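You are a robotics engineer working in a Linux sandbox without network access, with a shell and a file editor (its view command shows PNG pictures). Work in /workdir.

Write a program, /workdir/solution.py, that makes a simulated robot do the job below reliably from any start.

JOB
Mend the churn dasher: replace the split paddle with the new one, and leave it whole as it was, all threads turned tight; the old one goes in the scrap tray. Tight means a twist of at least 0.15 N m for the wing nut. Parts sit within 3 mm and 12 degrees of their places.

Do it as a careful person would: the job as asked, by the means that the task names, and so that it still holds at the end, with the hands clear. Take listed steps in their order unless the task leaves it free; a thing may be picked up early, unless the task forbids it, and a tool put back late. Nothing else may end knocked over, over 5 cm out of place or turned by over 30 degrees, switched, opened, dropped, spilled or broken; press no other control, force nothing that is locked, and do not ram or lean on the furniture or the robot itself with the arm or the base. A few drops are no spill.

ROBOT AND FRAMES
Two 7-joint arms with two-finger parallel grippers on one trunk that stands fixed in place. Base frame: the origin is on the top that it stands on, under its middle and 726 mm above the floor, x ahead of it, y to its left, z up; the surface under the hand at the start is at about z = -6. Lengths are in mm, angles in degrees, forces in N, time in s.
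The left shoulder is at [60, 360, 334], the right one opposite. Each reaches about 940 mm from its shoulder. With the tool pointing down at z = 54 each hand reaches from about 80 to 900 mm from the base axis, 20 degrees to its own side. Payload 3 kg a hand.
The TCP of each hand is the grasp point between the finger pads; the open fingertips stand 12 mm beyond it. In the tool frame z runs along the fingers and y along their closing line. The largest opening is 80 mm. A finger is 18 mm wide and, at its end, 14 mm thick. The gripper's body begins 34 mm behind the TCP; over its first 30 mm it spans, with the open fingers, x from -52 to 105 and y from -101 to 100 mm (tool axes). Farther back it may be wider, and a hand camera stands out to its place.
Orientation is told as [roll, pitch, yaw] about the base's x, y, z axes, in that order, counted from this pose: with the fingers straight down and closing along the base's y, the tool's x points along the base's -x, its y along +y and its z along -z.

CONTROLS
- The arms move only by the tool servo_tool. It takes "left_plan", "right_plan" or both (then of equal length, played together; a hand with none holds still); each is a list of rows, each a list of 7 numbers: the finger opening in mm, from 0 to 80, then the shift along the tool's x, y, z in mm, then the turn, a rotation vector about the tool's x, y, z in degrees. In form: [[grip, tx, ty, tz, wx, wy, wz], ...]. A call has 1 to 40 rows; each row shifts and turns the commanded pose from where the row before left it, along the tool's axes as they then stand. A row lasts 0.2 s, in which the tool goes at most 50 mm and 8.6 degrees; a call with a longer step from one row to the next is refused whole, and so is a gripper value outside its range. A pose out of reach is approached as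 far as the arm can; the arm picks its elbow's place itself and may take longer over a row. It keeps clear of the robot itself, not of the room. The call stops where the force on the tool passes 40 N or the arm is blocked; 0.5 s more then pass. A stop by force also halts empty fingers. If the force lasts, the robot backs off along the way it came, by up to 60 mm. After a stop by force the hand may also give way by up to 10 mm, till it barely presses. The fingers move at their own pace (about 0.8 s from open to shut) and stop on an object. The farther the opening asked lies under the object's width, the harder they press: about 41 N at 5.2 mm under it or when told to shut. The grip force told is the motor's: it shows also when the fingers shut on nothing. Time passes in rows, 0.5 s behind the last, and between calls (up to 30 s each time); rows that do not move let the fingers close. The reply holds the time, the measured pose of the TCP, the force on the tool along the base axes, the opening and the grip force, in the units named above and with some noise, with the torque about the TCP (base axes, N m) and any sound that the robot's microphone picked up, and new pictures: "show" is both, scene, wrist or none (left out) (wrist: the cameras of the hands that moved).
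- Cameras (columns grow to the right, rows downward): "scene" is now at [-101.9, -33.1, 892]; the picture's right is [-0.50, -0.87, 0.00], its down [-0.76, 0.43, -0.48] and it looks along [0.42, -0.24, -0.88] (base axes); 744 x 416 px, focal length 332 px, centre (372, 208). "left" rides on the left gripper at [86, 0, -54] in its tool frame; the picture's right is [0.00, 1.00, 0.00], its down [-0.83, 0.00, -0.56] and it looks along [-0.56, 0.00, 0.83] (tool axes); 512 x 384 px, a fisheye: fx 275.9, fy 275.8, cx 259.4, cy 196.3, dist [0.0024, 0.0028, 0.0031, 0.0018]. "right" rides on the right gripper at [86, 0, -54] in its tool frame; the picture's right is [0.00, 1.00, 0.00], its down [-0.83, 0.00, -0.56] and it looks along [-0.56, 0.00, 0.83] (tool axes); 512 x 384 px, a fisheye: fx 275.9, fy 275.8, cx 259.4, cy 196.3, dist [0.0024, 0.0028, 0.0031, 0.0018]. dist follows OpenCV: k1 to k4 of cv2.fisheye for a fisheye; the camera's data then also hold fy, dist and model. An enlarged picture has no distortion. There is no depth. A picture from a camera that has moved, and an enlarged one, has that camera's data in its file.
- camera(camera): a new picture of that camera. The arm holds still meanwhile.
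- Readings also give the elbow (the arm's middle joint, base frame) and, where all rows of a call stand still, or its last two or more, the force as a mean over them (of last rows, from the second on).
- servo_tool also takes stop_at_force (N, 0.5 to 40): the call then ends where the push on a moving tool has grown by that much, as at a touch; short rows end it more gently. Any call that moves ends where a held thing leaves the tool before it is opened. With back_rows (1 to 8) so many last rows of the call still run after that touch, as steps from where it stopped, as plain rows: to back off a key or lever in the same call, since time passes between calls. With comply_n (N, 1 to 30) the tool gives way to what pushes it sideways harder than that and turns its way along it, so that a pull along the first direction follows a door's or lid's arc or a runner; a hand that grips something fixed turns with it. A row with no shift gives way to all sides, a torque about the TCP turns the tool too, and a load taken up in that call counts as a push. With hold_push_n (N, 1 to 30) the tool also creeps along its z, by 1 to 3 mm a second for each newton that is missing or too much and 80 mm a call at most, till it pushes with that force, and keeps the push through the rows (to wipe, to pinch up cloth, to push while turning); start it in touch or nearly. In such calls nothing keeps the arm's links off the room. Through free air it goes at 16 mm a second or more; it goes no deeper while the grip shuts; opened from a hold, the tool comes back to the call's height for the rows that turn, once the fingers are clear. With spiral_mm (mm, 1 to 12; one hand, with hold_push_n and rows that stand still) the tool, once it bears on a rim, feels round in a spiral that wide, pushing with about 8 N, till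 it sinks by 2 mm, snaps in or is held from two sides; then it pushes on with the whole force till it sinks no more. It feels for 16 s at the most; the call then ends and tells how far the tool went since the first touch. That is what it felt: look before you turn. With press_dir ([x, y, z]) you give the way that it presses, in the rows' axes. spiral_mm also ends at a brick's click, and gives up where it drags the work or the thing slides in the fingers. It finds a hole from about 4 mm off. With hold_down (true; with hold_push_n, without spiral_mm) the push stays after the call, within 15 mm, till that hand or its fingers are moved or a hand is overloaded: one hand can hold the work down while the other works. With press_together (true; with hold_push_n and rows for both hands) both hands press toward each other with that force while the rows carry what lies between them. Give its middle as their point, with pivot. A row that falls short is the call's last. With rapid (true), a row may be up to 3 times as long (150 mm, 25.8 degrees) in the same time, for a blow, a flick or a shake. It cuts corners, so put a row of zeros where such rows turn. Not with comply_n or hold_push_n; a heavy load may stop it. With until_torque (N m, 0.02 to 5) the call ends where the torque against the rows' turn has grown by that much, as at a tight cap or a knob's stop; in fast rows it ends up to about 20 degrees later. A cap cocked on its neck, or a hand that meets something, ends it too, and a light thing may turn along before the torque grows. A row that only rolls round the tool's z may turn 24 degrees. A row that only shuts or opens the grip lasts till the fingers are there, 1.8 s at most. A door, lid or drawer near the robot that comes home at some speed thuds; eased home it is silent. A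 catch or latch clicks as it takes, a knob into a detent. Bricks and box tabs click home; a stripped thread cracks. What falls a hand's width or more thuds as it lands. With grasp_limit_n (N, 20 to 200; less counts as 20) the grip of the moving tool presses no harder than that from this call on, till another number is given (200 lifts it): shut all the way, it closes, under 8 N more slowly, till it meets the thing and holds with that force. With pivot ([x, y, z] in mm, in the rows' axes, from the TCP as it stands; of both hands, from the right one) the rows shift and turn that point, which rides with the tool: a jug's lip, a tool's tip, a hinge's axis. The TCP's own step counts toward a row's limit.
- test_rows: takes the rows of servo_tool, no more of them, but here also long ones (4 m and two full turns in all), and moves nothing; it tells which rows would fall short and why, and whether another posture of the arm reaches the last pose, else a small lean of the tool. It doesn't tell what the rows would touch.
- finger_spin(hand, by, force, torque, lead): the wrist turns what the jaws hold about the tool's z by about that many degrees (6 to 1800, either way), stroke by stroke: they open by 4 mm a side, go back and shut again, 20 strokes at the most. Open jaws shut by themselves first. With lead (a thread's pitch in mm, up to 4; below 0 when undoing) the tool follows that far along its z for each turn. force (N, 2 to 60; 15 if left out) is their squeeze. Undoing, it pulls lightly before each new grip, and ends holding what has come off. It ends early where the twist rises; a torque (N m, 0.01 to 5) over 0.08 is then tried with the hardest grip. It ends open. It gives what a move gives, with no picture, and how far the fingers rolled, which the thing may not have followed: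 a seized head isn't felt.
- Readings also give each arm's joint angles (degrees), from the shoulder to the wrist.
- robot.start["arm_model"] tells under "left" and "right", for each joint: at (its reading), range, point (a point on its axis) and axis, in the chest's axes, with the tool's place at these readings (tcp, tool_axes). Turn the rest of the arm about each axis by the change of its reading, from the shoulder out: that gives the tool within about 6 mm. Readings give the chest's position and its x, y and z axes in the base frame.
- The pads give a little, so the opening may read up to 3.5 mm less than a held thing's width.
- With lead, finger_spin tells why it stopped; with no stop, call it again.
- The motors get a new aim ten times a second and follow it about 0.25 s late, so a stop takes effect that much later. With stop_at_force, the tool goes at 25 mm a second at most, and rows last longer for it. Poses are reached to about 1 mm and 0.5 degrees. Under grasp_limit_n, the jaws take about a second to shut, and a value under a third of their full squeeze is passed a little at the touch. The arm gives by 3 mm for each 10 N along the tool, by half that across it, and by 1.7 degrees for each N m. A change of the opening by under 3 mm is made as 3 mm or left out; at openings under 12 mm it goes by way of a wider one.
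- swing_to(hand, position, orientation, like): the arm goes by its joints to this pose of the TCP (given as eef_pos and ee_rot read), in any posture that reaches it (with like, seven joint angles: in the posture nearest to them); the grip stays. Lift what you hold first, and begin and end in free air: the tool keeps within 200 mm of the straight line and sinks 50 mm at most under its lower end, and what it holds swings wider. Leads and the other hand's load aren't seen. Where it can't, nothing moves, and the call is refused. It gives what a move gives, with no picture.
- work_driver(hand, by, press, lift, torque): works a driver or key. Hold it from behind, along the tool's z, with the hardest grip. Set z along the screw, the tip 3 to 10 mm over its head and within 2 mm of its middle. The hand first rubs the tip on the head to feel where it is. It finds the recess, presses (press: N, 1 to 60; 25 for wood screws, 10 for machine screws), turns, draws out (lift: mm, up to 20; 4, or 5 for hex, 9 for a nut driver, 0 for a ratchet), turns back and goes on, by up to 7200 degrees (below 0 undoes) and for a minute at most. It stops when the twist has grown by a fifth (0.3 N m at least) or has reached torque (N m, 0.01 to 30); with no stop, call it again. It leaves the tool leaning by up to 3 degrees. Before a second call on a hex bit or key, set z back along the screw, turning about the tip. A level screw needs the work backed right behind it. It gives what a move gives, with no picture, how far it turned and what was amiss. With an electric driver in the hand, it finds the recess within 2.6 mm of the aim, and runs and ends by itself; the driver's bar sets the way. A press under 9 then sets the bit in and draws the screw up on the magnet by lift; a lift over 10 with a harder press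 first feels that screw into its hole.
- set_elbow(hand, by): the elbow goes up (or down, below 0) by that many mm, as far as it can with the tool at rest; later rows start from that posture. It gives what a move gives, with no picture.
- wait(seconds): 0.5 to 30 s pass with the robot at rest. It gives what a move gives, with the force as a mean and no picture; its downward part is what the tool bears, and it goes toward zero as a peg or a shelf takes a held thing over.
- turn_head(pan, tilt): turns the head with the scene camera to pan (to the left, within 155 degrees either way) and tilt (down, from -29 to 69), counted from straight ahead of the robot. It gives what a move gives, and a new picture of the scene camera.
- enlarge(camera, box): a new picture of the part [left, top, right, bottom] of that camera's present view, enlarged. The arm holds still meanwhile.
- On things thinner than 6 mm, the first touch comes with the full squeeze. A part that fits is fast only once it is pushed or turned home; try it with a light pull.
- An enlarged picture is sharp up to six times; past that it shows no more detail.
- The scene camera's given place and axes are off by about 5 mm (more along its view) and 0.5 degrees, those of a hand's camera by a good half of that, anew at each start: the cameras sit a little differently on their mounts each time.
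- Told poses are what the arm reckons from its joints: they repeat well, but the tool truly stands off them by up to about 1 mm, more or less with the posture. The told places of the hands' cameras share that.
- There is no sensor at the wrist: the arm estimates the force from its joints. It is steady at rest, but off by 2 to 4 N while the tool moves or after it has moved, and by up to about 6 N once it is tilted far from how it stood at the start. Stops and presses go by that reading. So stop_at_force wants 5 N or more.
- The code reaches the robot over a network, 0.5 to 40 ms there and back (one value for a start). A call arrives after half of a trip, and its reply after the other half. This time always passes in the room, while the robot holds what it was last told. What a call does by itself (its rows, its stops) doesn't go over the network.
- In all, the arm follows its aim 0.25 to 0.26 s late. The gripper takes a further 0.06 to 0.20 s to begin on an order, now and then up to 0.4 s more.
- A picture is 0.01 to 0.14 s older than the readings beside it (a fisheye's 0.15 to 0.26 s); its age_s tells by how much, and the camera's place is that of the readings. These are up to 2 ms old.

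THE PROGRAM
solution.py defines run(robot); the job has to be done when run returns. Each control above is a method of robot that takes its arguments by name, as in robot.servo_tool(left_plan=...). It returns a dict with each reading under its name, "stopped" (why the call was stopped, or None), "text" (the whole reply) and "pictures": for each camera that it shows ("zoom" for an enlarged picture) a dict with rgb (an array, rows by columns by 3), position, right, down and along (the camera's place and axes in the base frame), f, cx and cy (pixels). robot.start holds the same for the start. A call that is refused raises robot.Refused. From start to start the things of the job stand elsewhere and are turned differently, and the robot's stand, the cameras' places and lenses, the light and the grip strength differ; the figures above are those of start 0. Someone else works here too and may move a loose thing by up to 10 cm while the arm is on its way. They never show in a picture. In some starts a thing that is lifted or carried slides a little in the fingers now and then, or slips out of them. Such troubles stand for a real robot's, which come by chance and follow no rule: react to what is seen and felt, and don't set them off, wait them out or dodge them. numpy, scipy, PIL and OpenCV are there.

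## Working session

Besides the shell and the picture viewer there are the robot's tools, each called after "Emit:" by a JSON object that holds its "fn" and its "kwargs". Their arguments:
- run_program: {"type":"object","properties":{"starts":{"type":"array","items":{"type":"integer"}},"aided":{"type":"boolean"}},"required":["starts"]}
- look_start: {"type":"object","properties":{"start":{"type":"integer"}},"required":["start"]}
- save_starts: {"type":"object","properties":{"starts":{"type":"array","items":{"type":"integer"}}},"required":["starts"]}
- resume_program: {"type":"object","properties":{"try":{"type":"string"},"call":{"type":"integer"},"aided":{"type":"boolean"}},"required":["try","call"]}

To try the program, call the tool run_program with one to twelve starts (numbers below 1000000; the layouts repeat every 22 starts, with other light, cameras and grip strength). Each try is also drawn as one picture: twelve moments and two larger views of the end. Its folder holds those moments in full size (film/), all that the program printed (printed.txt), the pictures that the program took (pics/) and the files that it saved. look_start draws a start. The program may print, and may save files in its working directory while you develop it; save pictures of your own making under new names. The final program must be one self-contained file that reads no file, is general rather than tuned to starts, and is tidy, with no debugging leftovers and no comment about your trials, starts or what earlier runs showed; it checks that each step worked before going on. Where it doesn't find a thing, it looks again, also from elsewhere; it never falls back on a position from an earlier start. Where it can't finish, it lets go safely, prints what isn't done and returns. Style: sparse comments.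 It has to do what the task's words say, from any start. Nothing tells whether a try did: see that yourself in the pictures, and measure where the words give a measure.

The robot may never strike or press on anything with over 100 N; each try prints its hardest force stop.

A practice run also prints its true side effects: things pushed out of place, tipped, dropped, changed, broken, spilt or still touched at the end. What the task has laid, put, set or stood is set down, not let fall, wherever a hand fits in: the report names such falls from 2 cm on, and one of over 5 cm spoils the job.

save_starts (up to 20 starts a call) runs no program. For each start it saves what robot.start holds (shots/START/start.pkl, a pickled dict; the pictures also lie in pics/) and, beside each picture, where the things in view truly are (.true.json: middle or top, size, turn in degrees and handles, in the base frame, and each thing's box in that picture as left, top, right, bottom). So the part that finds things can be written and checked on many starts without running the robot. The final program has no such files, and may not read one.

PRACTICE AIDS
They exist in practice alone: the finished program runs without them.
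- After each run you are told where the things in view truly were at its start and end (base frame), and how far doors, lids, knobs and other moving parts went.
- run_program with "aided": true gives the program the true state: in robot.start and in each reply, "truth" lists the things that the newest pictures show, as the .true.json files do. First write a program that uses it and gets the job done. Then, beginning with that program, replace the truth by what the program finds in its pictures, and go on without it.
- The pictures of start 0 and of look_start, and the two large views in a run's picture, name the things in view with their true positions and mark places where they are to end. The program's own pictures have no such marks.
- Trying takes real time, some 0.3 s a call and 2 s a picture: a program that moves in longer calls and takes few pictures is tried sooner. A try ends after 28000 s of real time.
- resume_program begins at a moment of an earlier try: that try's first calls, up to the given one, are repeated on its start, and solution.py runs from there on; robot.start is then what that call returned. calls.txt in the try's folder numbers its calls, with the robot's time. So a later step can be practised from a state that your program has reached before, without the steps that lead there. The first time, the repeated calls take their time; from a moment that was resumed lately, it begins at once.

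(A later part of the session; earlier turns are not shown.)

```bash
cd /workdir && cat src/00_head.py src/10_kin.py src/15_solid.py src/50_arm.py
```

```text
"""Mend the churn dasher: strip the shaft, scrap the split paddle, rebuild with the new one."""
import warnings
from collections import namedtuple
from contextlib import contextmanager, suppress
from itertools import cycle, product

import cv2
import numpy as np
from scipy import ndimage
from scipy.spatial.transform import Rotation

X, Y, Z = np.eye(3)
DOWN = np.diag([-1.0, 1.0, -1.0])
REST = (24, -15, 0, 50, 0, 110, 0)  # joint angles that lift an arm out of the head camera's way
TIP = 182.5  # height of the shaft's tip over the table
PITCH = 1.0
GRIP = 30
TIGHT = 0.15
PLAY = 7  # degrees that a paddle can turn on the square shaft
GOOD_FIT = 0.4
PANS = (0, 60, -60, 140, -140)


class Trouble(Exception):
    """The job cannot be finished."""


class Setback(Exception):
    """A step went wrong and can be tried again after a fresh look."""

    def __init__(self, reason, dropped=None):
        super().__init__(reason)
        self.dropped = dropped


def turn(axis, degrees):
    return Rotation.from_rotvec(np.radians(degrees) * np.asarray(axis, float)).as_matrix()


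def frame(p=(0, 0, 0), R=np.eye(3)):
    T = np.eye(4)
    T[:3, :3], T[:3, 3] = R, p
    return T


def inverse(T):
    return frame(-T[:3, :3].T @ T[:3, 3], T[:3, :3].T)


def apply(T, points):
    return np.asarray(points, float) @ T[:3, :3].T + T[:3, 3]


def shifted(T, by):
    return frame(T[:3, 3] + by, T[:3, :3])


def rotvec(R):
    return Rotation.from_matrix(R).as_rotvec(degrees=True)


def heading(v):
    return np.degrees(np.arctan2(v[1], v[0]))


def wrap(angle, period=360):
    return (angle + period / 2) % period - period / 2


def unit(v):
    return v / np.maximum(np.linalg.norm(v, axis=-1, keepdims=True), 1e-9)


def norm(v):
    return np.linalg.norm(v, axis=-1)


def aim(yaw, lean):
    """Tool axes with the camera toward the heading yaw, and the fingers leaning that way."""
    return turn(Z, yaw + 180) @ turn(Y, lean) @ DOWN


# Balls that cover each link: x, y, z, radius in the link's frame. The last link is the tool.
LINK_BALLS = [
    [(0, -75, 0, 58), (0, -25, 0, 62), (0, -35, -65, 60), (0, 0, -130, 62), (0, 0, -180, 62)],
    [(0, 0, 25, 62), (0, 0, 75, 58), (0, -65, 35, 60), (0, -130, 0, 62), (0, -180, 0, 60)],
    [(0, 0, -100, 60), (25, 10, -55, 62), (82, 60, 0, 55), (82, 20, 0, 56)],
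    [(0, 0, 20, 56), (0, 0, 60, 55), (-50, 45, 15, 62), (-82, 95, 0, 60)],
    [(0, 0, -235, 60), (0, 25, -190, 58), (0, 65, -145, 40), (0, 88, -100, 36), (0, 92, -55, 42),
     (0, 78, 0, 56), (0, 45, 0, 55)],
    [(0, 0, 5, 52), (45, 5, 0, 55), (88, 35, 0, 52), (88, -15, 0, 52)],
    [(0, 0, -135, 50), (0, 65, -125, 30), (0, -65, -125, 30), (0, -92, -108, 14), (0, 92, -108, 14)]
    + [(0, y, -76, r) for y, r in ((-78, 26), (-42, 29), (0, 34), (42, 29), (78, 26))]
    + [(0, y, -51, 21) for y in range(-84, 85, 24)]
    + [(-34, 0, -63, 23), (92, 0, -63, 20), (68, 0, -76, 12), (46, 0, -86, 12)],
]
LINKS = [(0, 0, 0), (0, 0, -90), (0, 316, 90), (82.5, 0, 90), (-82.5, 384, -90), (0, 0, 90), (88, 0, 90)]
SPARE = np.array([13, 10, 14, 13, 11, 8, 7])  # nearer to a joint's limit than this, a swing may end in another posture


def angle_about(axis, a, b):
    return np.degrees(np.arctan2((np.cross(a, b) * axis).sum(-1), (a * b).sum(-1)))


class Kinematics:
    """Forward and closed-form inverse kinematics of one arm, in the joint angles that it reports."""

    def __init__(self, start, hand):
        model = start["arm_model"][hand]
        self.low, self.high = np.array(model["range"]).T
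        self.shoulder = np.add(start["chest position"], model["point"][0])
        side = np.sign(model["axis"][0][2])
        self.sign = np.array([side, 1, side, -1, side, -1, side])
        self.offset = np.array([0, 0, 0, 0, 0, 180, 0])

    def frames(self, q):
        angles = np.radians(np.atleast_2d(q) * self.sign + self.offset)
        T, out = frame(self.shoulder), []
        for (a, d, twist), angle in zip(LINKS, angles.T):
            c, s = np.cos(angle), np.sin(angle)
            ct, st = np.cos(np.radians(twist)), np.sin(np.radians(twist))
            step = np.zeros((len(angle), 4, 4))
            step[:, :3, 0] = np.c_[c, s * ct, s * st]
            step[:, :3, 1] = np.c_[-s, c * ct, c * st]
            step[:, :3, 2] = 0, -st, ct
            step[:, :, 3] = a, -d * st, d * ct, 1
            T = T @ step
            out.append(T)
        out[-1] = T @ frame((0, 0, 207), np.diag([-1, -1, 1]))
        return out

    def postures(self, T, step=4.0):
        """All joint sets that give the tool pose T, with the last joint sampled."""
        grid = np.meshgrid(np.arange(self.low[6], self.high[6], step), (1, -1), (1, -1))
        q7, wrist_flip, shoulder_flip = (g.reshape(-1, 1) for g in grid)
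        a7 = np.radians(q7 * self.sign[6])
        z7 = T[:3, 2]
        x6 = -np.cos(a7) * T[:3, 0] + np.sin(a7) * T[:3, 1]
        z6 = np.cross(z7, x6)
        reach = T[:3, 3] - 207 * z7 - 88 * x6 - self.shoulder
        span = norm(reach)[:, None]
        u = reach / span
        upper, fore = np.hypot(316, 82.5), np.hypot(384, 82.5)
        with np.errstate(invalid="ignore", divide="ignore"):
            at_wrist = np.arccos((span**2 + fore**2 - upper**2) / (2 * span * fore)) + np.arctan2(82.5, 384)
            at_shoulder = np.arccos((span**2 + upper**2 - fore**2) / (2 * span * upper)) + np.arctan2(82.5, 316)
            flat = u - z6 * (u * z6).sum(1, keepdims=True)
            swing = wrist_flip * np.arccos(np.cos(at_wrist) / norm(flat)[:, None])
        z5 = np.cos(swing) * unit(flat) + np.sin(swing) * np.cross(z6, unit(flat))
        out = unit(u * np.cos(at_wrist) - z5)
        z3 = u * np.cos(at_shoulder) + out * np.sin(at_shoulder)
        z4 = np.cross(u, out)
        z2 = shoulder_flip * unit(np.cross(Z, z3))
        angles = np.c_[angle_about(Z, Y, z2), angle_about(z2, Z, z3), angle_about(z3, z2, -z4),
                       angle_about(z4, z3, z5), angle_about(z5, z4, z6), angle_about(z6, -z5, z7), np.degrees(a7)]
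        middle = (self.low + self.high) / 2
        q = middle + wrap((angles - self.offset) * self.sign - middle)
        return q[self.slack(q) > 5]

    def slack(self, q):
        return np.minimum(q - self.low, self.high - q).min(-1)

    def easy(self, q):
        return ((q > self.low + SPARE) & (q < self.high - SPARE)).all(-1)

    def follow(self, q, T):
        """Moves each posture in q to the nearby pose T by the least joint motion; also tells the miss."""
        q = np.array(q, float, ndmin=2)
        for _ in range(8):
            F = np.stack(self.frames(q), 1)
            tool = F[:, -1]
            twist = Rotation.from_matrix(T[:3, :3] @ tool[:, :3, :3].transpose(0, 2, 1)).as_rotvec()
            error = np.c_[(T[:3, 3] - tool[:, :3, 3]) / 300, twist]
            if np.abs(error).max() < 2e-3:
                break
            axes = F[:, :, :3, 2] * self.sign[:, None]
            J = np.concatenate([np.cross(axes, tool[:, None, :3, 3] - F[:, :, :3, 3]) / 300, axes], 2)
            for _ in range(2):
                step = (J @ np.linalg.solve(J.transpose(0, 2, 1) @ J + 1e-3 * np.eye(6), error[..., None]))[..., 0]
                J[np.where(step > 0, q >= self.high, q <= self.low)] = 0
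            step /= np.maximum(1, np.abs(step).max(1, keepdims=True) / 0.4)
            q = np.clip(q + np.degrees(step), self.low, self.high)
        return q, 300 * np.abs(error).max(1)

    def balls(self, q, extra=()):
        """Centres (postures x balls x 3), radii and link numbers; extra balls ride on the tool."""
        centres, radii, links = [], [], []
        for link, (F, balls) in enumerate(zip(self.frames(q), LINK_BALLS)):
            balls = np.array(balls + (list(extra) if link == 6 else []), float)
            centres.append(balls[:, :3] @ F[:, :3, :3].transpose(0, 2, 1) + F[:, None, :3, 3])
            radii.append(balls[:, 3])
            links += [link] * len(balls)
        return np.concatenate(centres, 1), np.concatenate(radii), np.array(links)


def block(x, y, z, T=np.eye(4), rounding=0.0):
    """A box given by its three ranges in the frame T; rounding rounds its upright edges."""
    ranges = np.array([x, y, z], float)
    return T @ frame(ranges.mean(1)), np.ptp(ranges, axis=1) / 2, rounding


def drum(radius, z, T=np.eye(4)):
    return block((-radius, radius), (-radius, radius), z, T, radius)


def placed(T, solids):
    return [(T @ own, half, rounding) for own, half, rounding in solids]


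def distance(points, solids):
    """Signed distance from each point to the nearest solid."""
    flat = np.asarray(points, np.float32).reshape(-1, 3).T
    least = np.full(flat.shape[1], 1e4, np.float32)
    for T, half, rounding in solids:
        back = inverse(T).astype(np.float32)
        x, y, z = np.abs(back[:3, :3] @ flat + back[:3, 3:]) - np.float32(half - (rounding, rounding, 0))[:, None]
        side = np.hypot(np.maximum(x, 0), np.maximum(y, 0)) + np.minimum(np.maximum(x, y), 0) - np.float32(rounding)
        least = np.minimum(least, np.hypot(np.maximum(side, 0), np.maximum(z, 0)) + np.minimum(np.maximum(side, z), 0))
    return least.reshape(np.shape(points)[:-1])




def row(step):
    return (*step[:3, 3], *rotvec(step[:3, :3]))


class Camera:
    def __init__(self, robot, name):
        self.robot, self.name, self.fix = robot, name, np.eye(4)
        self.lens = View(robot.start["pictures"][name])

    def view(self):
        return View(self.robot.camera(camera=self.name)["pictures"][self.name], self.fix)

    def zoom(self, points, border):
        """An enlarged picture of the points, with so many mm around them."""
        pixels = self.lens.pixels(points)
        pad = border * self.lens.f[0] / norm(np.mean(points, 0) - self.lens.eye)
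        side = min(np.ptp(pixels, axis=0).max() + 2 * pad, self.lens.size[1])
        corner = np.clip((pixels.min(0) + pixels.max(0) - side) / 2, 0, self.lens.size - side)
        box = [int(v) for v in (*corner, *(corner + side))]
        return View(self.robot.enlarge(camera=self.name, box=box)["pictures"]["zoom"], self.fix)


class Arm(Camera):
    """One arm with its gripper and hand camera. A held part is load, at the pose held in the tool's frame."""

    def __init__(self, robot, name):
        super().__init__(robot, name)
        self.kin = Kinematics(robot.start, name)
        self.mount = inverse(self.told_pose(robot.start)) @ self.lens.T
        self.rest, self.opening, self.load, self.held, self.calibrated = np.array(REST, float), 80, None, None, False
        self.read(robot.start)
        self.grasp, self.goal, self.shunned = None, self.q, []

    def told_pose(self, reply):
        R = Rotation.from_euler("xyz", reply[self.name + "_ee_rot"], degrees=True).as_matrix()
        return frame(reply[self.name + "_eef_pos"], R @ DOWN)

    def read(self, reply):
        """Takes over the readings and tells why the call stopped, if it did."""
        self.T = self.told_pose(reply)
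        self.lens.T = self.T @ self.mount
        self.q, self.force, self.moment, self.width = (
            np.array(reply[f"{self.name}_{key}"]) for key in ("joint angles", "force", "moment", "grip_width"))
        if self.load and self.width < 3:
            part, self.load = self.load, None
            part.lose(self.T)
            raise Setback(f"the {part.name} slipped out of the fingers", part)
        if "out of reach" in reply["text"]:
            raise Setback(f"the {self.name} arm fell short")
        return reply["stopped"]

    def rows(self, steps, **options):
        plan = [[float(v) for v in (self.opening, *step)] for step in steps]
        for first in range(0, len(plan), 40):
            stopped = self.read(self.robot.servo_tool(**{self.name + "_plan": plan[first:first + 40]}, **options))
            if stopped:
                return stopped

    def go(self, T, pace=25.0, **options):
        """Moves straight to the pose T, by pace mm a row."""
        step = inverse(self.T) @ T
        shift, twist = step[:3, 3], rotvec(step[:3, :3])
        count = int(max(norm(shift) / pace, norm(twist) / 6)) + 1
        return self.rows([(*(turn(twist, -i / count) @ shift / count), *(twist / count)) for i in range(count)],
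                         **options)

    def move(self, T):
        if self.go(T):
            raise Setback(f"the {self.name} arm was stopped on its way")

    def feel(self, T, pace=5.0, force=9):
        """Moves toward the pose T; true if something touched first."""
        return bool(self.go(T, pace, stop_at_force=force))

    def roll(self, angle, pace=23.0, **options):
        """Rolls the tool, which points down, anticlockwise as seen from above."""
        count = int(abs(angle) / pace) + 1
        return self.rows([(0, 0, 0, 0, 0, -angle / count)] * count, **options)

    def wind(self, pivot, angle, **options):
        """Turns the tool about an upright thread through the pivot."""
        count = int(abs(angle) / 8) + 1
        step = inverse(self.T) @ moved(self.T, pivot, np.r_[PITCH / 360 * Z, Z] * angle / count)
        return self.rows([row(step)] * count, **options)

    def grip(self, opening, force=GRIP):
        self.opening = opening
        self.rows([np.zeros(6)], grasp_limit_n=force)

    def hold(self, part, grasp):
        self.load, self.grasp, self.held, part.pose = part, grasp, inverse(grasp.T), None

    def swing(self, q, space):
        """Goes to the posture q by the joints or, where that is refused, along the same line by the tool."""
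        poses = self.kin.frames(np.linspace(self.q, q, int(np.abs(q - self.q).sum() / 3) + 2))[-1]
        with warnings.catch_warnings(action="ignore"):
            angles = Rotation.from_matrix(poses[-1, :3, :3] @ DOWN).as_euler("xyz", degrees=True)
        try:
            stopped = self.read(self.robot.swing_to(hand=self.name, position=poses[-1, :3, 3].tolist(),
                                                    orientation=angles.tolist(), like=q.tolist()))
        except self.robot.Refused:
            space.confirm(poses, self.width)
            stopped = self.rows([row(inverse(a) @ b) for a, b in zip(poses, poses[1:])])
        if stopped:
            raise Setback(f"the {self.name} arm was stopped on its way")

    def stray(self, q):
        """How far the arm's links are from where the posture q has them."""
        return norm(np.diff(self.kin.balls([self.q, q])[0], axis=0)).max()

    def settle(self):
        self.read(self.robot.wait(seconds=0.5))

    def twist(self):
        """The torque on the tool about the upright, as the mean of several readings."""
        return np.mean([self.robot.wait(seconds=0.5)[self.name + "_moment"][2] for _ in range(5)])

    def view(self):
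        self.settle()
        return super().view()

    def zoom(self, points, border):
        self.settle()
        return super().zoom(points, border)

    def calibrate(self):
        """Finds where the hand camera truly sits from its picture of the fingers."""
        self.grip(50)
        fingers = finger_shape(50)
        view = self.zoom(apply(self.T, fingers.points), 6)
        fingers = finger_shape(self.width)
        seen, score = fit(view, fingers, self.T, freedom(8 * np.eye(3), [unit(self.T[:3, 3] - view.eye)]))
        log("calibrate", self.name, score, seen[:3, 3] - self.T[:3, 3])
        if score > 0.55:
            self.fix, self.calibrated = inverse(view.T) @ self.T @ inverse(seen) @ view.T, True

    def blockers(self):
        load = placed(self.held, self.load.shape.solids) if self.load else []
        return placed(self.T, hand_solids(self.width) + load)
```

```bash
cd /workdir && cat src/60_room.py src/80_plan.py src/40_things.py
```

```text
ROBOT_SOLIDS = [
    drum(53, (-10, 50)), drum(36, (0, 92)), block((-95, 74), (-26, 26), (90, 108)),
    drum(22, (100, 125), frame(-65 * X)), drum(25, (0, 800), frame((-2, 0, 100), turn(Y, -11.2))),
    *[block((-100, 167), (y - 114, y + 114), (-10, 147)) for y in (360, -360)],
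]
HEAD = block((-230, -70), (-80, 80), (820, 960))
WORK_MARGINS = np.array([0, 10, 25, 25, 18, 10, 10])
TRAVEL_MARGINS = np.array([0, 12, 35, 35, 30, 28, 22])
SWEEP = np.array([3, 3, 3, 2, 2, 1, 1])  # how much room a turn of each joint takes


def finger_balls(opening):
    tips = [(x, y, z, 4.5) for x in (4.5, -4.5) for y in (4.5, 10) for z in (7.5, -1)]
    return [(x, side * (opening / 2 + y), z, r) for side in (1, -1)
            for x, y, z, r in tips + [(0, 14, -12, 10), (0, 18, -26, 12)]]


def load_balls(part, held):
    return [(*point, 2) for point in apply(held, part.shape.points[::12])]


def ball_gaps(centres, radii, others, other_radii):
    """For each ball of each posture, the gap to the nearest of the other balls."""
    squares = (centres**2).sum(-1)[..., None] - 2 * centres @ others.swapaxes(-1, -2) + (others**2).sum(-1)[..., None, :]
    return (np.sqrt(np.maximum(squares, 0)) - other_radii).min(-1) - radii


def squeeze_cost(room):
    """The price of having so little room beyond a margin, or of cutting into it."""
    return 20 / (np.maximum(room, 0) + 10) + (room < 0) * (3 - room / 3)


class Space:
    """What one arm has to keep clear of, and the ways that it can take."""

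    def __init__(self, arm, solids, other_balls):
        self.arm, self.kin, self.solids, self.other_balls = arm, arm.kin, [*solids, *ROBOT_SOLIDS, HEAD], other_balls

    def gaps(self, centres, radii, berth=0):
        return np.minimum(distance(centres, self.solids) - radii, ball_gaps(centres, radii + berth, *self.other_balls))

    def clearance(self, q, extra=(), last_link=6):
        """The gap around each ball of each posture, and the balls' links."""
        centres, radii, links = self.kin.balls(q, extra)
        keep, base = (links > 0) & (links <= last_link), links <= 1
        own = ball_gaps(centres[:, keep], radii[keep], centres[:, base], radii[base]) + 999 * (links[keep] < 5)
        return np.minimum(self.gaps(centres[:, keep], radii[keep]), own), links[keep]

    def room(self, q, last_link=5):
        gaps, links = self.clearance(q, (), last_link)
        return (gaps - WORK_MARGINS[links] - 99 * (gaps < 0)).min(1)

    def hand_cost(self, poses, opening, leeway):
        """The price of having the hand at these poses, or None if it does not fit."""
        balls = np.array(LINK_BALLS[-1] + finger_balls(opening), float)
        gaps = self.gaps(np.array([apply(T, balls[:, :3]) for T in poses]), balls[:, 3], 15).min(0) + leeway
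        body, fingers = (part.min() for part in np.split(gaps, [len(LINK_BALLS[-1])]))
        return squeeze_cost(2.2 * (body - 3)) if body > -1.5 and fingers > 0.5 else None

    def postures(self, poses, opening, first=None, leeway=0):
        """The postures at the first pose from which the arm can follow the others, with their costs."""
        base = self.hand_cost(poses, opening, leeway)
        if base is None:
            return np.zeros((0, 7)), np.zeros(0)
        q = first = self.kin.postures(poses[0]) if first is None else first
        cost = np.zeros(len(q))
        for T in poses:
            if len(q):
                before, (q, miss) = q, self.kin.follow(q, T)
                room, slack = self.room(q) + 2 * leeway, self.kin.slack(q)
                good = (miss < 1) & (room > -16)
                strain = squeeze_cost(room) + 24 / (slack + 3) + (np.abs(q - before)[:, :6].max(1) / 25) ** 2
                first, q, cost = first[good], q[good], np.maximum(cost, base + strain)[good]
        return first, cost + 3 * ~self.kin.easy(first)

    def confirm(self, poses, opening):
        """Makes sure that the arm, as it stands now, can follow the poses."""
        if not len(self.postures(poses, opening, self.arm.q[None], 2.5)[0]):
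            raise Setback(f"the {self.arm.name} arm has no room to go on from here")


class Route:
    """A way between two postures in straight, clear swings. Near its ends it may be as tight as they are."""

    def __init__(self, space, start, goal, extra):
        self.space, self.kin, self.ends, self.extra = space, space.kin, np.array([start, goal]), extra
        at_ends, links = space.clearance(self.ends, extra)
        self.least, self.margins = np.minimum(at_ends * 0.6, at_ends - 1), TRAVEL_MARGINS[links]

    def free_share(self, a, b):
        q = np.linspace(a, b, int(np.abs(b - a).max() / 1.5) + 2)
        away = np.abs(q[:, None] - self.ends).max(2, keepdims=True)
        needed = np.minimum(self.margins, (self.least + np.maximum(away - 8, 0)).min(1))
        free = len(q)
        for stride in (7, 1):
            some = slice(0, free + 1, stride)
            blocked = (self.space.clearance(q[some], self.extra)[0] < needed[some]).any(1)
            if blocked.any():
                free = blocked.argmax() * stride
        return free / len(q)

    def clear(self, a, b):
        return self.free_share(a, b) == 1

    def plain(self):
        """The straight swing, or one between the lifted ends, if that is clear."""
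        if self.clear(*self.ends):
            return list(self.ends)
        tools = self.kin.frames(self.ends)[-1]
        for top in tools[:, 2, 3].max() + np.array([0, 50, 120, 220]):
            vias = [self.kin.follow(q, shifted(T, (top - T[2, 3]) * Z))[0][0] for q, T in zip(self.ends, tools)]
            path = [self.ends[0], *vias, self.ends[1]]
            if self.kin.easy(np.array(vias)).all() and all(map(self.clear, path, path[1:])):
                return path

    def explore(self):
        """Grows a tree of swings from each end until the two meet."""
        def grow(tree, toward):
            branch = min(tree, key=lambda branch: np.abs(branch[-1] - toward) @ SWEEP)
            share = self.free_share(branch[-1], toward)
            step = (toward - branch[-1]) * (1 if share == 1 else 0.7 * share)
            if share == 1 or np.abs(step).max() > 6:
                tree.append(branch + [branch[-1] + step])
            return share == 1

        rng = np.random.default_rng(len(self.space.arm.shunned))
        trees = [[[q]] for q in self.ends]
        for attempt in range(900):
            one, other = trees[attempt % 2], trees[1 - attempt % 2]
            q = rng.normal(one[rng.integers(len(one))][-1], min(20 + attempt / 5, 50))
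            q = np.clip(q, self.kin.low + SPARE, self.kin.high - SPARE)
            if self.kin.frames(q)[-1][0, 2, 3] > 200:
                grow(one, q)
                if grow(other, one[-1][-1]):
                    return trees[0][-1] + trees[1][-1][-2::-1]
            self.margins = self.margins * 0.9993
        raise Setback(f"the {self.space.arm.name} arm finds no clear way")

    def postures(self):
        path = self.plain() or self.explore()
        for _ in range(4):
            points = [a + share * (b - a) for a, b in zip(path, path[1:]) for share in (0, 0.4, 0.7)] + path[-1:]
            here, path = len(points) - 1, points[-1:]
            while here:
                here = next((i for i in range(here) if self.clear(points[here], points[i])), here - 1)
                path.append(points[here])
        return [q for a, b in zip(path, path[1:]) for q in np.linspace(a, b, int(np.abs(b - a)[:6].max() / 45) + 2)[1:]]


Plan = namedtuple("Plan", "cost arm grasp source pick target place", defaults=[None] * 6)


class Planner:
    """Chooses the arm, the grasp and the postures for taking a part from where it is to a target."""

    def __init__(self, bench, part):
        self.bench, self.part, self.known = bench, part, {}
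        self.spaces = {arm: bench.space(arm, part) for arm in bench.arms}

    def cheapest(self, arm, poses, opening, q):
        key = arm, poses[0].tobytes(), len(poses)
            self.known[key] = self.spaces[arm].postures(poses, opening)
        postures, costs = self.known[key]
        costs = costs + np.abs(postures - q) @ SWEEP / 500
        costs = costs + sum(2.0 * (np.abs(postures - bad).max(1) < 25) for bad in arm.shunned[-5:])
        return (costs.min(), postures[costs.argmin()]) if len(costs) else (np.inf, None)

    def reach(self, arm, pose, grasp, q, taking=False):
        poses = self.bench.way_in(self.part, pose, grasp.take if taking else grasp.T)
        if self.bench.on_shaft(pose):
            if not grasp.neat or taking and grasp.take is not grasp.T:
                return np.inf, None
            poses += [moved(poses[-1], pose[:3, 3], np.r_[0, 0, 0, yaw * Z]) for yaw in self.part.sweeps]
        return self.cheapest(arm, poses, grasp.opening, q)

    def picks(self, rough=False):
        for arm in self.bench.arms:
            if arm.load is self.part:
                return [Plan(0, arm, arm.grasp._replace(T=inverse(arm.held)), None, arm.q)]
        plans = []
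        choices = list(product(self.part.pinches(), [np.eye(4)]) if rough else product(self.part.grasps, self.part.flips))
        for arm, other in zip(self.bench.arms, self.bench.arms[::-1]):
            change = 1.5 * (np.abs(other.q - other.rest).max() > 25)
            for grasp, flip in choices:
                cost, q = self.reach(arm, self.part.pose @ flip, grasp, arm.q, True)
                if q is not None:
                    plans.append(Plan(cost + grasp.cost + change, arm, grasp, self.part.pose @ flip, q))
        return sorted(plans, key=lambda plan: plan.cost)

    def direct(self, picks, targets, useful=lambda target: True):
        """The cheapest way to one of the priced targets with a single grasp, or None."""
        options = []
        for pick in picks:
            closing = pick.arm.kin.frames(pick.pick)[-1][0, :3, 1]
            options += [(pick.cost + price + 0.4 * norm(target[:3, :3] @ pick.grasp.T[:3, 1] - closing), pick, target)
                        for price, target in targets]
        best, patience = Plan(np.inf), 40
        for bound, pick, target in sorted(options, key=lambda option: option[0])[:4000]:
            patience -= best.cost < bound + 5
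            if bound + 1 > best.cost or not patience:
                break
            cost, q = self.reach(pick.arm, target, pick.grasp, pick.pick) if useful(target) else (np.inf, None)
            if bound + cost < best.cost:
                cost += 2 * (not Route(self.spaces[pick.arm], pick.pick, q, finger_balls(30)).plain())
                best = min(best, pick._replace(cost=bound + cost, target=target, place=q), key=lambda plan: plan.cost)
        return best if best.arm else None

    def relay(self, picks, R, takers):
        """A way to a place on the table, with the axes R, at which one of the takers can go on."""
        def useful(pose):
            return any(self.reach(arm, pose @ flip, grasp, arm.q, True)[0] + min(grasp.cost, 2) < 6
                       for arm, grasp in takers for flip in self.part.flips)

        return self.direct(picks, self.bench.parking(self.part, R), useful) if takers else None

    def toward(self, targets):
        """A way to a target; else to a place for a change of grasp, to its feet, or at least to more room."""
        part, picks = self.part, self.picks()
        plan = self.direct(picks, targets)
        takers = list(product(self.bench.arms, part.grasps))
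        if plan is None or plan.cost > max(14, picks[0].cost + 7):
            for limit in (8,) if plan else (8, 99):
                finishers = [(arm, grasp) for arm, grasp in takers
                             if any(self.reach(arm, target, grasp, arm.q)[0] < limit for _, target in targets[:60])]
                relay = self.relay(picks, np.eye(3), finishers)
                if relay and (plan is None or relay.cost + 4 < plan.cost):
                    return relay
        if plan is None and picks and picks[0].grasp.T[2, 2] > -0.6:
            plan = self.direct(picks, self.bench.parking(part, aim(0, 45) @ picks[0].grasp.T[:3, :3].T))
        if plan is None and part.pose is not None:
            plan = self.relay(self.picks(rough=True)[:6], part.pose[:3, :3], takers)
        if plan is None:
            raise Trouble(f"no hand can bring the {part.name} to its place")
        return plan

    def at_nut(self):
        """The arm, its posture and the middle of the half turn in which it works the nut."""
        grasp, plans = self.part.grasps[0], []
        for arm, spin in product(self.bench.arms, self.part.turns):
            cost, q = self.reach(arm, self.part.pose @ spin, grasp, arm.q)
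            plans.append(Plan(cost, arm, grasp, self.part.pose @ spin, q))
        return min(plans, key=lambda plan: plan.cost)

    def vantage(self, point, span, yaws, leans):
        """An arm and a posture in which its camera looks at the point from span mm away."""
        plans = []
        for arm, yaw, lean in product([arm for arm in self.bench.arms if arm.load] or self.bench.arms, yaws, leans):
            R = aim(yaw, lean)
            cost, q = self.cheapest(arm, [frame(point - R @ apply(arm.mount, span * Z), R)], 80, arm.q)
            plans.append(Plan(cost, arm, pick=q))
        return min(plans, key=lambda plan: plan.cost, default=Plan(np.inf))


class Thing:
    """Something on the table. pose is None while it is in a hand, or lost since it was at the point last."""

    def __init__(self, name, shape):
        self.name, self.shape, self.pose, self.last, self.round = name, shape, None, 350 * X, False
        self.size, _, self.height = np.ptp(shape.points, axis=0)
        self.middle, self.good_fit = self.height / 2 * Z, 0.5 if self.size > 60 else GOOD_FIT

    def centre(self):
        return apply(self.pose, self.middle)

    def solids(self):
        return [] if self.pose is None else placed(self.pose, self.shape.solids)

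    def lose(self, T):
        self.pose, self.last = None, T[:3, 3]


class Part(Thing):
    """seat is its pose on the dasher, where it may be turned by any of turns; fallen are the ways it can lie."""

    def __init__(self, name, shape, tint, seat, turns, grasps, fallen):
        super().__init__(name, shape)
        self.tint, self.seat, self.grasps, self.fallen = tint, seat, grasps, fallen
        self.turns = [frame(R=turn(Z, yaw)) for yaw in turns]
        self.flips, self.sweeps = [np.eye(4), frame(2 * self.middle, turn(Y, 180))], ()

    def resting(self, point, R):
        """Its pose with the axes R, its middle over the point and its lowest edge at the point's level."""
        return frame(point - (*(R @ self.middle)[:2], (self.shape.points @ R[2]).min()), R)

    def pinches(self):
        """Rough grasps from all sides of the part as it lies, good enough to shift it."""
        points, found = apply(self.pose, self.shape.points), []
        axis = self.pose[:3, 0 if abs(self.pose[2, 0]) < 0.7 else 2]
        for yaw, lean, x in product(range(0, 360, 15), (0, 25, 48), (0, 33, -33) if self.size > 60 else [0]):
            centre = apply(self.pose, self.middle + x * X)
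            centre[2] = max(points[:, 2].max() - 10, points[:, 2].min() + 15)
            T = frame(centre, aim(heading(axis) + yaw, lean))
            local = apply(inverse(T), points)
            across = local[abs(local[:, 0]) < 13, 1]
            if len(across) and np.ptp(across) < 60 and local[:, 2].min() > -32:
                T = inverse(self.pose) @ T @ frame((across.min() + across.max()) / 2 * Y)
                found.append(Grasp(T, T, np.ptp(across), np.ptp(across) + 14, abs(wrap(yaw, 90)) / 10, False))
        return found


# T is the tool's pose in the part's frame once it holds it, and take the pose in which it closes on it.
# Only a neat grasp serves at the shaft.
Grasp = namedtuple("Grasp", "T take width opening cost neat")


def grasps(yaws, lean, back, height, width, cost, neat=True):
    poses = [frame(turn(Z, yaw) @ (-back, 0, height), aim(yaw, lean)) for yaw in yaws]
    return [Grasp(T, T, width, width + 24, cost, neat) for T in poses]


def paddle(name, tint, seat):
    ends = (0, 180)
    hub = grasps(ends, 0, 0, 29, 20, 0) + grasps(ends, 40, 0, 27, 20, 0) + grasps(ends, 0, 0, 39, 20, 2)
    wing = grasps(ends, 25, 27, 28, 8, 0.5) + grasps(ends, 45, 29, 28, 8, 0.5) + grasps(ends, 0, 30, 28, 8, 1.5)
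    corner = [grasp for place in ((0, 40, 39), (25, 41, 37), (50, 42, 32), (68, 43, 29))
              for grasp in grasps(ends, *place, 8, 3)] + grasps(ends, 0, 38, 42, 8, 4.5)
    tipping = [grasp._replace(take=frame(3 * Z, turn(X, roll)) @ grasp.T, opening=52, cost=grasp.cost + 5)
               for grasp in hub[:2] + wing[:2] for roll in (20, -20)]
    shoulder = grasps((90, -90), 60, 18, 28, 20, 3, False)
    return Part(name, paddle_shape(), tint, seat, ends, hub + wing + corner + tipping + shoulder,
                [turn(X, 90), turn(Y, 90)])


def ring(name, tint, bore, height, seat):
    yaws = range(0, 360, 30)
    part = Part(name, ring_shape(11.95, bore, height), tint, seat, yaws,
                grasps(yaws, 45, 0, 15, 24, 0) + grasps(yaws, 0, 0, 14, 24, 1.5) + grasps([0], 65, 5, 10, 24, 3),
                [turn(Y, 90)])
    part.round = True
    return part


def wing_nut(seat):
    skew = (25, -25, 155, 205)
    boss = grasps((0, 180), 0, 0, 14, 16, 0) + grasps(skew, 0, 0, 14, 16, 1.5)
    nut = Part("wing nut", nut_shape(), Overview.steel, seat, range(0, 360, 30),
               [grasp._replace(opening=50) for grasp in boss],
               [turn(X, 90) @ turn(Z, roll) for roll in (-20, 0, 20)] + [turn(X, 135)])
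    nut.flips, nut.sweeps = [np.eye(4)], (30, 60, 92, 45, 0, -30, -60, -92)
    for R in nut.fallen:
        lying = nut.resting(0 * Z, R)
        T = inverse(lying) @ frame(apply(lying, 14 * Z) * (1, 1, 0) + 14.5 * Z, aim(heading(R[:, 2]), -20))
        nut.grasps.append(Grasp(T, T, 38, 56, 3, False))
    return nut
```

```bash
cd /workdir && cat src/70_bench.py; cat dev/devlog.py
```

```text
class Bench:
    """What is known of the table and the things on it, and the looks that keep it up to date."""

    def __init__(self, robot):
        self.robot, self.head = robot, Camera(robot, "scene")
        self.arms = [Arm(robot, "left"), Arm(robot, "right")]
        self.stand, self.tray = Thing("dasher", stand_shape()), Thing("scrap tray", tray_shape())
        self.old = paddle("split paddle", Overview.dark, frame(80 * Z))
        self.new = paddle("new paddle", Overview.wood, frame(80 * Z))
        self.nut = wing_nut(frame(173.5 * Z))
        self.upper = paddle("upper paddle", Overview.wood, frame(129.6 * Z, turn(Z, 90)))
        self.upper.sweeps = [PLAY]
        above = [ring("spacer", Overview.white, 6.1, 14, frame(115.7 * Z)), self.upper,
                 ring("brass collar", Overview.brass, 3.3, 8, frame(165.5 * Z)), self.nut]
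        self.stack, self.whole = [self.old, *above], [self.new, *above]
        self.things = [self.stand, self.tray, self.old, *self.whole]
        self.table, self.leaflets, self.walls, self.spots = 0.0, [], [], np.zeros((0, 3))

    def solids(self, *but):
        boards = [solid for T in self.leaflets for solid in placed(T, LEAFLET)]
        return boards + [solid for thing in self.things if thing not in but for solid in thing.solids()]

    def space(self, arm, *but, resting=True):
        other = self.arms[arm is self.arms[0]]
        centres, radii, _ = other.kin.balls(other.rest if resting else other.q, finger_balls(other.width))
        top = block((-3000, 3000), (-3000, 3000), (self.table - 900, self.table))
        return Space(arm, [*self.solids(*but), *self.walls, top], (centres[0], radii))

    def overview(self, view, *but, near=(150, 0)):
        balls = [arm.kin.balls(arm.q) for arm in self.arms]
        solids = ROBOT_SOLIDS + self.solids(*but)
        for arm in self.arms:
            solids += arm.blockers()
        return Overview(view, self.table, solids, (np.vstack([b[0][0] for b in balls]), np.r_[balls[0][1], balls[1][1]]),
                        near)

    def face(self, pan):
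        self.head.lens = View(self.robot.turn_head(pan=float(pan), tilt=69)["pictures"]["scene"])
        return self.head.lens

    def tip(self):
        return apply(self.stand.pose, TIP * Z)

    def on_shaft(self, pose):
        return norm(pose[:2, 3] - self.stand.pose[:2, 3]) < 6

    def over_tray(self, point):
        return self.tray.pose is not None and (abs(apply(inverse(self.tray.pose), point)[:2]) < (76, 51)).all()

    def scrapped(self):
        return self.old.pose is not None and self.over_tray(self.old.centre())

    def way_in(self, part, pose, grip):
        """Tool poses from free air down to the grip. At the shaft it starts to one side, to see the tip."""
        T = pose @ grip
        if not self.on_shaft(pose):
            return [shifted(T, rise * Z) for rise in (70, 30, 0)]
        rise = self.tip()[2] + 16 - pose[2, 3]
        aside = (20 * T[:3, 1] - 20 * np.cross(Z, T[:3, 1]) + 6 * Z) * (part is not self.nut)
        return [shifted(T, rise * Z + aside)] + [shifted(T, share * rise * Z) for share in (1, 0.5, 0)]

    def dasher(self):
        shape = Shape().join(self.stand.shape)
        for part in self.stack:
            shape.join(part.shape, part.seat if part.pose is None else inverse(self.stand.pose) @ part.pose)
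        return shape

    def put_dasher(self, T):
        for part in self.stack:
            part.pose = T @ (part.seat if part.pose is None else inverse(self.stand.pose) @ part.pose)
        self.stand.pose, self.table = T, T[2, 3]

    def survey(self):
        """Finds the dasher, the tray, the obstacles and the bare table with the head camera."""
        views, trays, boards = {}, [], []
        for pan in (90, -90, 0, 150, -150):
            views[pan] = self.face(pan)
            seen = self.overview(views[pan])
            trays.append(seen.tray())
            boards.append(seen.leaflet())
            if 0 in views and min(max(score for _, score in found) for found in (trays, boards)) > 0.65:
                break
        T, score = max(trays, key=lambda found: found[1])
        self.tray.pose = T if score > 0.45 else None
        for T, score in sorted(boards, key=lambda found: -found[1]):
            if score > 0.5 and all(norm(T[:3, 3] - other[:3, 3]) > 350 for other in self.leaflets):
                self.leaflets.append(T)
        log("survey", *[s for _, s in trays + boards])
        votes = [self.overview(view).wall_votes() for view in views.values()]
        self.walls = wall_solids(*map(np.concatenate, zip(*votes)))
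        if not any(self.spot_dasher(self.overview(self.face(pan))) for pan in PANS):
            raise Trouble("the dasher is nowhere to be seen")
        any(self.spot(self.new, self.head, self.face(pan), self.stand.pose[:3, 3]) for pan in PANS)
        self.find_spots(self.overview(views[0]))
        self.choose_rests()

    def spot_dasher(self, seen):
        """Looks closely at each patch of light wood until one is the dasher's upper paddle."""
        for pixel in seen.specks(seen.wood(), 100)[:8]:
            T = frame(seen.view.on_level(pixel, self.table + 158) - 158 * Z)
            close = self.head.zoom(apply(T, [0 * Z, TIP * Z]), 85)
            for _ in range(2):
                starts = [T @ frame(R=turn(Z, yaw)) for yaw in range(0, 180, 30)]
                T, score = best_fit(close, self.dasher(), starts, freedom([25 * X, 25 * Y], [18 * Z]), ROBOT_SOLIDS)
            log("dasher", T[:3, 3], score)
            if score > 0.5:
                marks = [lattice(side * np.arange(95, 135, 5), (-9, 0, 9), 35) for side in (1, -1)]
                colours = seen.view.sample(seen.view.pixels(apply(T, marks)))
                crank_side = np.argmax((colours[..., 0] - colours[..., 1]).max(1))
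                self.put_dasher(T @ frame(R=turn(Z, 180 * crank_side)))
                return True
        return False

    def spot(self, thing, camera, view, near):
        """Searches a whole picture for a loose thing, and takes its pose from a closer look."""
        if thing is self.tray:
            T, score = self.overview(view, thing, near=near[:2]).tray()
            log("spot tray", score, T is not None and T[:3, 3])
            thing.pose = T if score > 0.6 else None
            return score > 0.6
        seen, thing.pose, best = self.overview(view, self.tray, thing, near=near[:2]), None, thing.good_fit
        blockers = ROBOT_SOLIDS + self.solids() + [solid for arm in self.arms for solid in arm.blockers()]
        for pixel in seen.specks(thing.tint(seen), thing.size)[:5]:
            point = view.on_level(pixel, self.table + 0.5 * thing.height) * (1, 1, 0) + self.table * Z
            point[2] += 4 * self.over_tray(point)
            close = camera.zoom([point + thing.middle], thing.size / 2 + 30)
            starts = [thing.resting(point, turn(Z, yaw) @ R) for R in (np.eye(3), *thing.fallen)
                      for yaw in range(0, 360 if thing is self.nut else 180, 30)]
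            reach = 5 + thing.size / 5
            T, score = best_fit(close, thing.shape, starts, freedom([reach * X, reach * Y], [18 * Z]), blockers)
            score *= min(1, 1.3 * len(thing.shape.seen(close, T, blockers)[0]) / (len(thing.shape.seen(close, T)[0]) + 1))
            log("spot", thing.name, camera.name, T[:3, 3], T[2, :3], score)
            if score > best:
                thing.pose, best = T, score
            if best > 0.6:
                break
        return thing.pose is not None

    def find_spots(self, seen):
        """Lists bare places to put parts down, each with how far it lies outside what surely is table."""
        corners = [(0, 0)] + [apply(T, half * (x, y, 0))[:2] for T, half, _ in self.solids()
                              if T[2, 3] < 30 and norm(T[:3, 3] - self.stand.pose[:3, 3]) < 750
                              for x in (1, -1) for y in (1, -1)]
        hull = cv2.convexHull(np.float32(corners))
        grid = np.dstack(np.meshgrid(np.arange(-300, 800, 3.0), np.arange(-800, 800, 3.0), self.table))
        pixels = seen.view.pixels(grid)
        bare = seen.view.sample(pixels, np.float32(seen.bare())) * seen.view.inside(pixels)
        clean = ndimage.uniform_filter(bare, 27) > 0.985
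        spots = [(x, y, -cv2.pointPolygonTest(hull, (x, y), True)) for x, y, _ in grid[::9, ::9][clean[::9, ::9]]]
        self.spots = np.reshape([spot for spot in spots if spot[2] < 110], (-1, 3))

    def parking(self, part, R=np.eye(3)):
        """Poses in which the part could stand on the table, each with its price."""
        points = self.spots * (1, 1, 0) + (self.table + 15) * Z
        loose = distance(points, self.solids(part, self.stand, *self.stack))
        fixed = distance(points, [*ROBOT_SOLIDS, *self.stand.solids(), *self.walls])
        prices = (norm(points - self.stand.pose[:3, 3]) / 120 + np.maximum(self.spots[:, 2], 0) / 40
                  + np.maximum(100 - loose, 0) / 35 + np.maximum(90 - fixed, 0) / 30)
        return [(prices[i], part.resting(points[i] - 15 * Z, self.stand.pose[:3, :3] @ turn(Z, yaw) @ R))
                for i in np.argsort(prices) if min(loose[i], fixed[i]) > part.size / 2 + 25 for yaw in range(0, 360, 45)]

    def in_tray(self, part):
        """Poses in which the part could stand or lie in the tray, each with its price."""
        return [(abs(x) / 20 + abs(skew) / 35, self.tray.pose @ part.resting(np.array([x, 0, 4]), turn(Z, end + skew) @ R))
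                for R in (np.eye(3), turn(X, 90), turn(X, -90)) for x in (0, 18, -18)
                for end in (0, 180) for skew in (0, 35, -35)]

    def choose_rests(self, shrug=0):
        """Has each arm rest with its shoulder turned out of the way of the dasher, and by shrug further."""
        for arm in self.arms:
            toward = (self.stand.pose[:3, 3] - arm.kin.shoulder)[:2]
            facing = arm.kin.sign[0] * heading(toward)
            postures = np.array([REST, (facing, -35, 0, 60, 0, 110, 0), (facing, -15, 0, 50, 0, 110, 0)], float)
            postures[:, 0] += shrug * (norm(toward) < 250)
            centres, radii, links = arm.kin.balls(postures)
            gaps = (norm(centres[..., :2] - self.stand.pose[:2, 3]) - radii)[:, links <= 1].min(1)
            worth = np.minimum(gaps, 135) - np.arange(3) - 999 * (self.space(arm).room(postures, 6) < 10)
            arm.rest = postures[worth.argmax()]

    def locate(self, arm):
        """Takes the dasher's place and heading from a hand camera that sees all of it."""
        T = self.stand.pose
        for reach in (20, 6):
            view = arm.zoom(apply(T, [70 * Z, TIP * Z]), 65)
            T, score = fit(view, self.dasher(), T, reach * freedom([X, Y, Z], [Z / 2]), arm.blockers())
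            log("locate", score, T[:3, 3], heading(T[:3, 0]))
        if score > 0.5:
            self.put_dasher(T)
        return score > 0.5

    def sight_shaft(self, arm):
        """Trims the dasher's place to where this arm, as it stands, sees the tip. Returns the picture."""
        view = arm.zoom([self.tip()], 32)
        ray = unit(view.eye - self.tip())
        slides = [X, Y, Z] if ray[2] < 0.9 else [X, Y]
        T, score = fit(view, self.dasher(), self.stand.pose, 3 * freedom(slides, [Z]), arm.blockers())
        log("shaft", score, T[:3, 3], heading(T[:3, 0]), len(slides))
        T = frame((T if score > 0.3 else self.stand.pose)[:3, 3], self.stand.pose[:3, :3])
        across = unit(np.cross(ray, view.T[:3, :2].T))
        closer, score = fit(view, tip_shape(), T, freedom(1.5 * across), arm.blockers() + self.solids(self.stand))
        log("tip", score, closer[:3, 3] - T[:3, 3])
        self.put_dasher(closer if score > GOOD_FIT else T)
        return view

    def sight(self, arm, thing, reach):
        """Corrects a thing's pose from a close look by this arm's camera; false if it is not there."""
        view = arm.zoom(apply(thing.pose, thing.shape.points), reach + 6)
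        turns = [] if thing.round and abs(thing.pose[2, 2]) > 0.9 else [min(reach, 12) * Z]
        for tilts in ([], [12 * X, 12 * Y]):
            ways = freedom([reach * X, reach * Y, min(reach, 5) * Z], turns + tilts)
            T, score = fit(view, thing.shape, thing.pose, ways, arm.blockers() + self.solids(thing))
            if score > 0.6 or thing.pose[2, 2] > 0.9 or thing.round:
                break
        log("sight", thing.name, score, T[:3, 3] - thing.pose[:3, 3], wrap(heading(T[:3, 0]) - heading(thing.pose[:3, 0])))
        thing.lose(thing.pose)
        if score > thing.good_fit:
            thing.pose = T
        return thing.pose is not None

    def inspect(self, arm):
        """Measures how the part lies in the fingers."""
        axes, part, expected = arm.T[:3, :3].T, arm.load, arm.T @ arm.held
        view = arm.zoom(apply(expected, part.shape.points), 14)
        ways = freedom(axes * [[8], [1.5], [8]], [15 * axes[1]] + [35 * expected[:3, 2]] * (part is self.nut))
        near, far = (fit(view, part.shape, expected, share * ways, placed(arm.T, hand_solids(arm.width)))
                     for share in (0.25, 1))
        T, score = far if far[1] > near[1] + 0.12 else near
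        log("near/far", near[1], far[1])
        log("held", part.name, score, (inverse(expected) @ T)[:3, 3], rotvec((inverse(expected) @ T)[:3, :3]))
        if score >= GOOD_FIT:
            arm.held = inverse(arm.T) @ T
        return score >= GOOD_FIT

    def sight_nut(self, arm):
        """Measures how the wing nut stands on the thread; false if it is not there."""
        view = self.sight_shaft(arm)
        starts = [self.stand.pose @ shifted(self.nut.seat, 3 * Z) @ spin for spin in self.nut.turns[:6]]
        T, score = best_fit(view, self.nut.shape, starts, freedom([0.3 * X, 0.3 * Y, 5 * Z], [18 * Z]), arm.blockers())
        log("nut", score, T[:3, 3] - self.stand.pose[:3, 3], heading(T[:3, 0]))
        self.nut.lose(T)
        if score >= GOOD_FIT:
            self.nut.pose = T
        return score >= GOOD_FIT

    def rise(self, part):
        """How far a part on the shaft stands above its seat."""
        return (part.pose - self.stand.pose @ part.seat)[2, 3]

    def realign(self, shift):
        """Passes a correction of the dasher's place on to the other things that the head camera found."""
        for thing in (self.tray, self.new):
            if thing.pose is not None:
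                thing.pose = shifted(thing.pose, shift)
        self.leaflets = [shifted(T, shift) for T in self.leaflets]
        self.spots += shift * (1, 1, 0)


def log(*a):
    print("%6.1f" % SPY.get("t", 0), "#%d" % SPY.get("n", 0), *[np.round(x, 2) if isinstance(x, (float, np.floating, np.ndarray)) else x for x in a], file=LOG, flush=True)
    if a[0] in ("SETBACK", "TROUBLE", "DUMP") and SPY.get("dumped") != SPY.get("n"):
        dump()


def dump():
    import pickle, sys
    SPY["dumped"] = SPY.get("n")
    f = sys._getframe(1)
    while f and not isinstance(f.f_locals.get("self", f.f_locals.get("mender")), Mender):
        f = f.f_back
    if f is None:
        return
    class P(pickle.Pickler):
        def persistent_id(self, o):
            if isinstance(o, Spy):
                return "None"
            if callable(o) and getattr(o, "__module__", 0) == dump.__module__ and hasattr(o, "__qualname__"):
                return o.__qualname__
    try:
        with open("state%d.pkl" % SPY.get("n", 0), "wb") as out:
            P(out).dump(f.f_locals.get("self", f.f_locals.get("mender")))
    except Exception as e:
        log("no dump", e)


class Spy:
    def __init__(self, robot):
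        self.robot, self.start, self.Refused = robot, robot.start, robot.Refused

    def __getattr__(self, name):
        def call(**kw):
            SPY["n"] = SPY.get("n", 0) + 1
            try:
                r = getattr(self.robot, name)(**kw)
            except self.Refused as e:
                log("REFUSED", name, str(e)[:200])
                raise
            SPY["t"] = r.get("t", SPY.get("t", 0))
            if r.get("stopped") and "as much as was asked" not in r["stopped"]:
                log("STOP", name, r["stopped"][:160])
            for line in r["text"].splitlines():
                if "sound" in line or "heard" in line:
                    log("SOUND", line)
            if name == "enlarge":
                log("   truth", *["%s %s %s;" % (t["name"][:7], t.get("centre"), t.get("yaw", t.get("turn"))) for t in r.get("truth") or [] if t["name"] != "leaflet"])
            return r
        return call


LOG, SPY, _run = open("log.txt", "w"), {}, run
np.set_printoptions(suppress=True, linewidth=200)


def run(robot):
    import time
    try:
        _run(Spy(robot))
    finally:
        log("cpu", time.process_time())


_fit = fit


def fit(view, shape, T, ways, blockers=(), rough=False):
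    import pickle, sys
    out = _fit(view, shape, T, ways, blockers, rough)
    if not rough:
        with open("fits.pkl", "ab") as f:
            pickle.dump(dict(n=SPY.get("n"), t=SPY.get("t"), cam=view.T, shape=shape.__dict__, T=T, ways=ways, blockers=blockers, out=out, by=sys._getframe(1).f_code.co_name), f)
    return out
```

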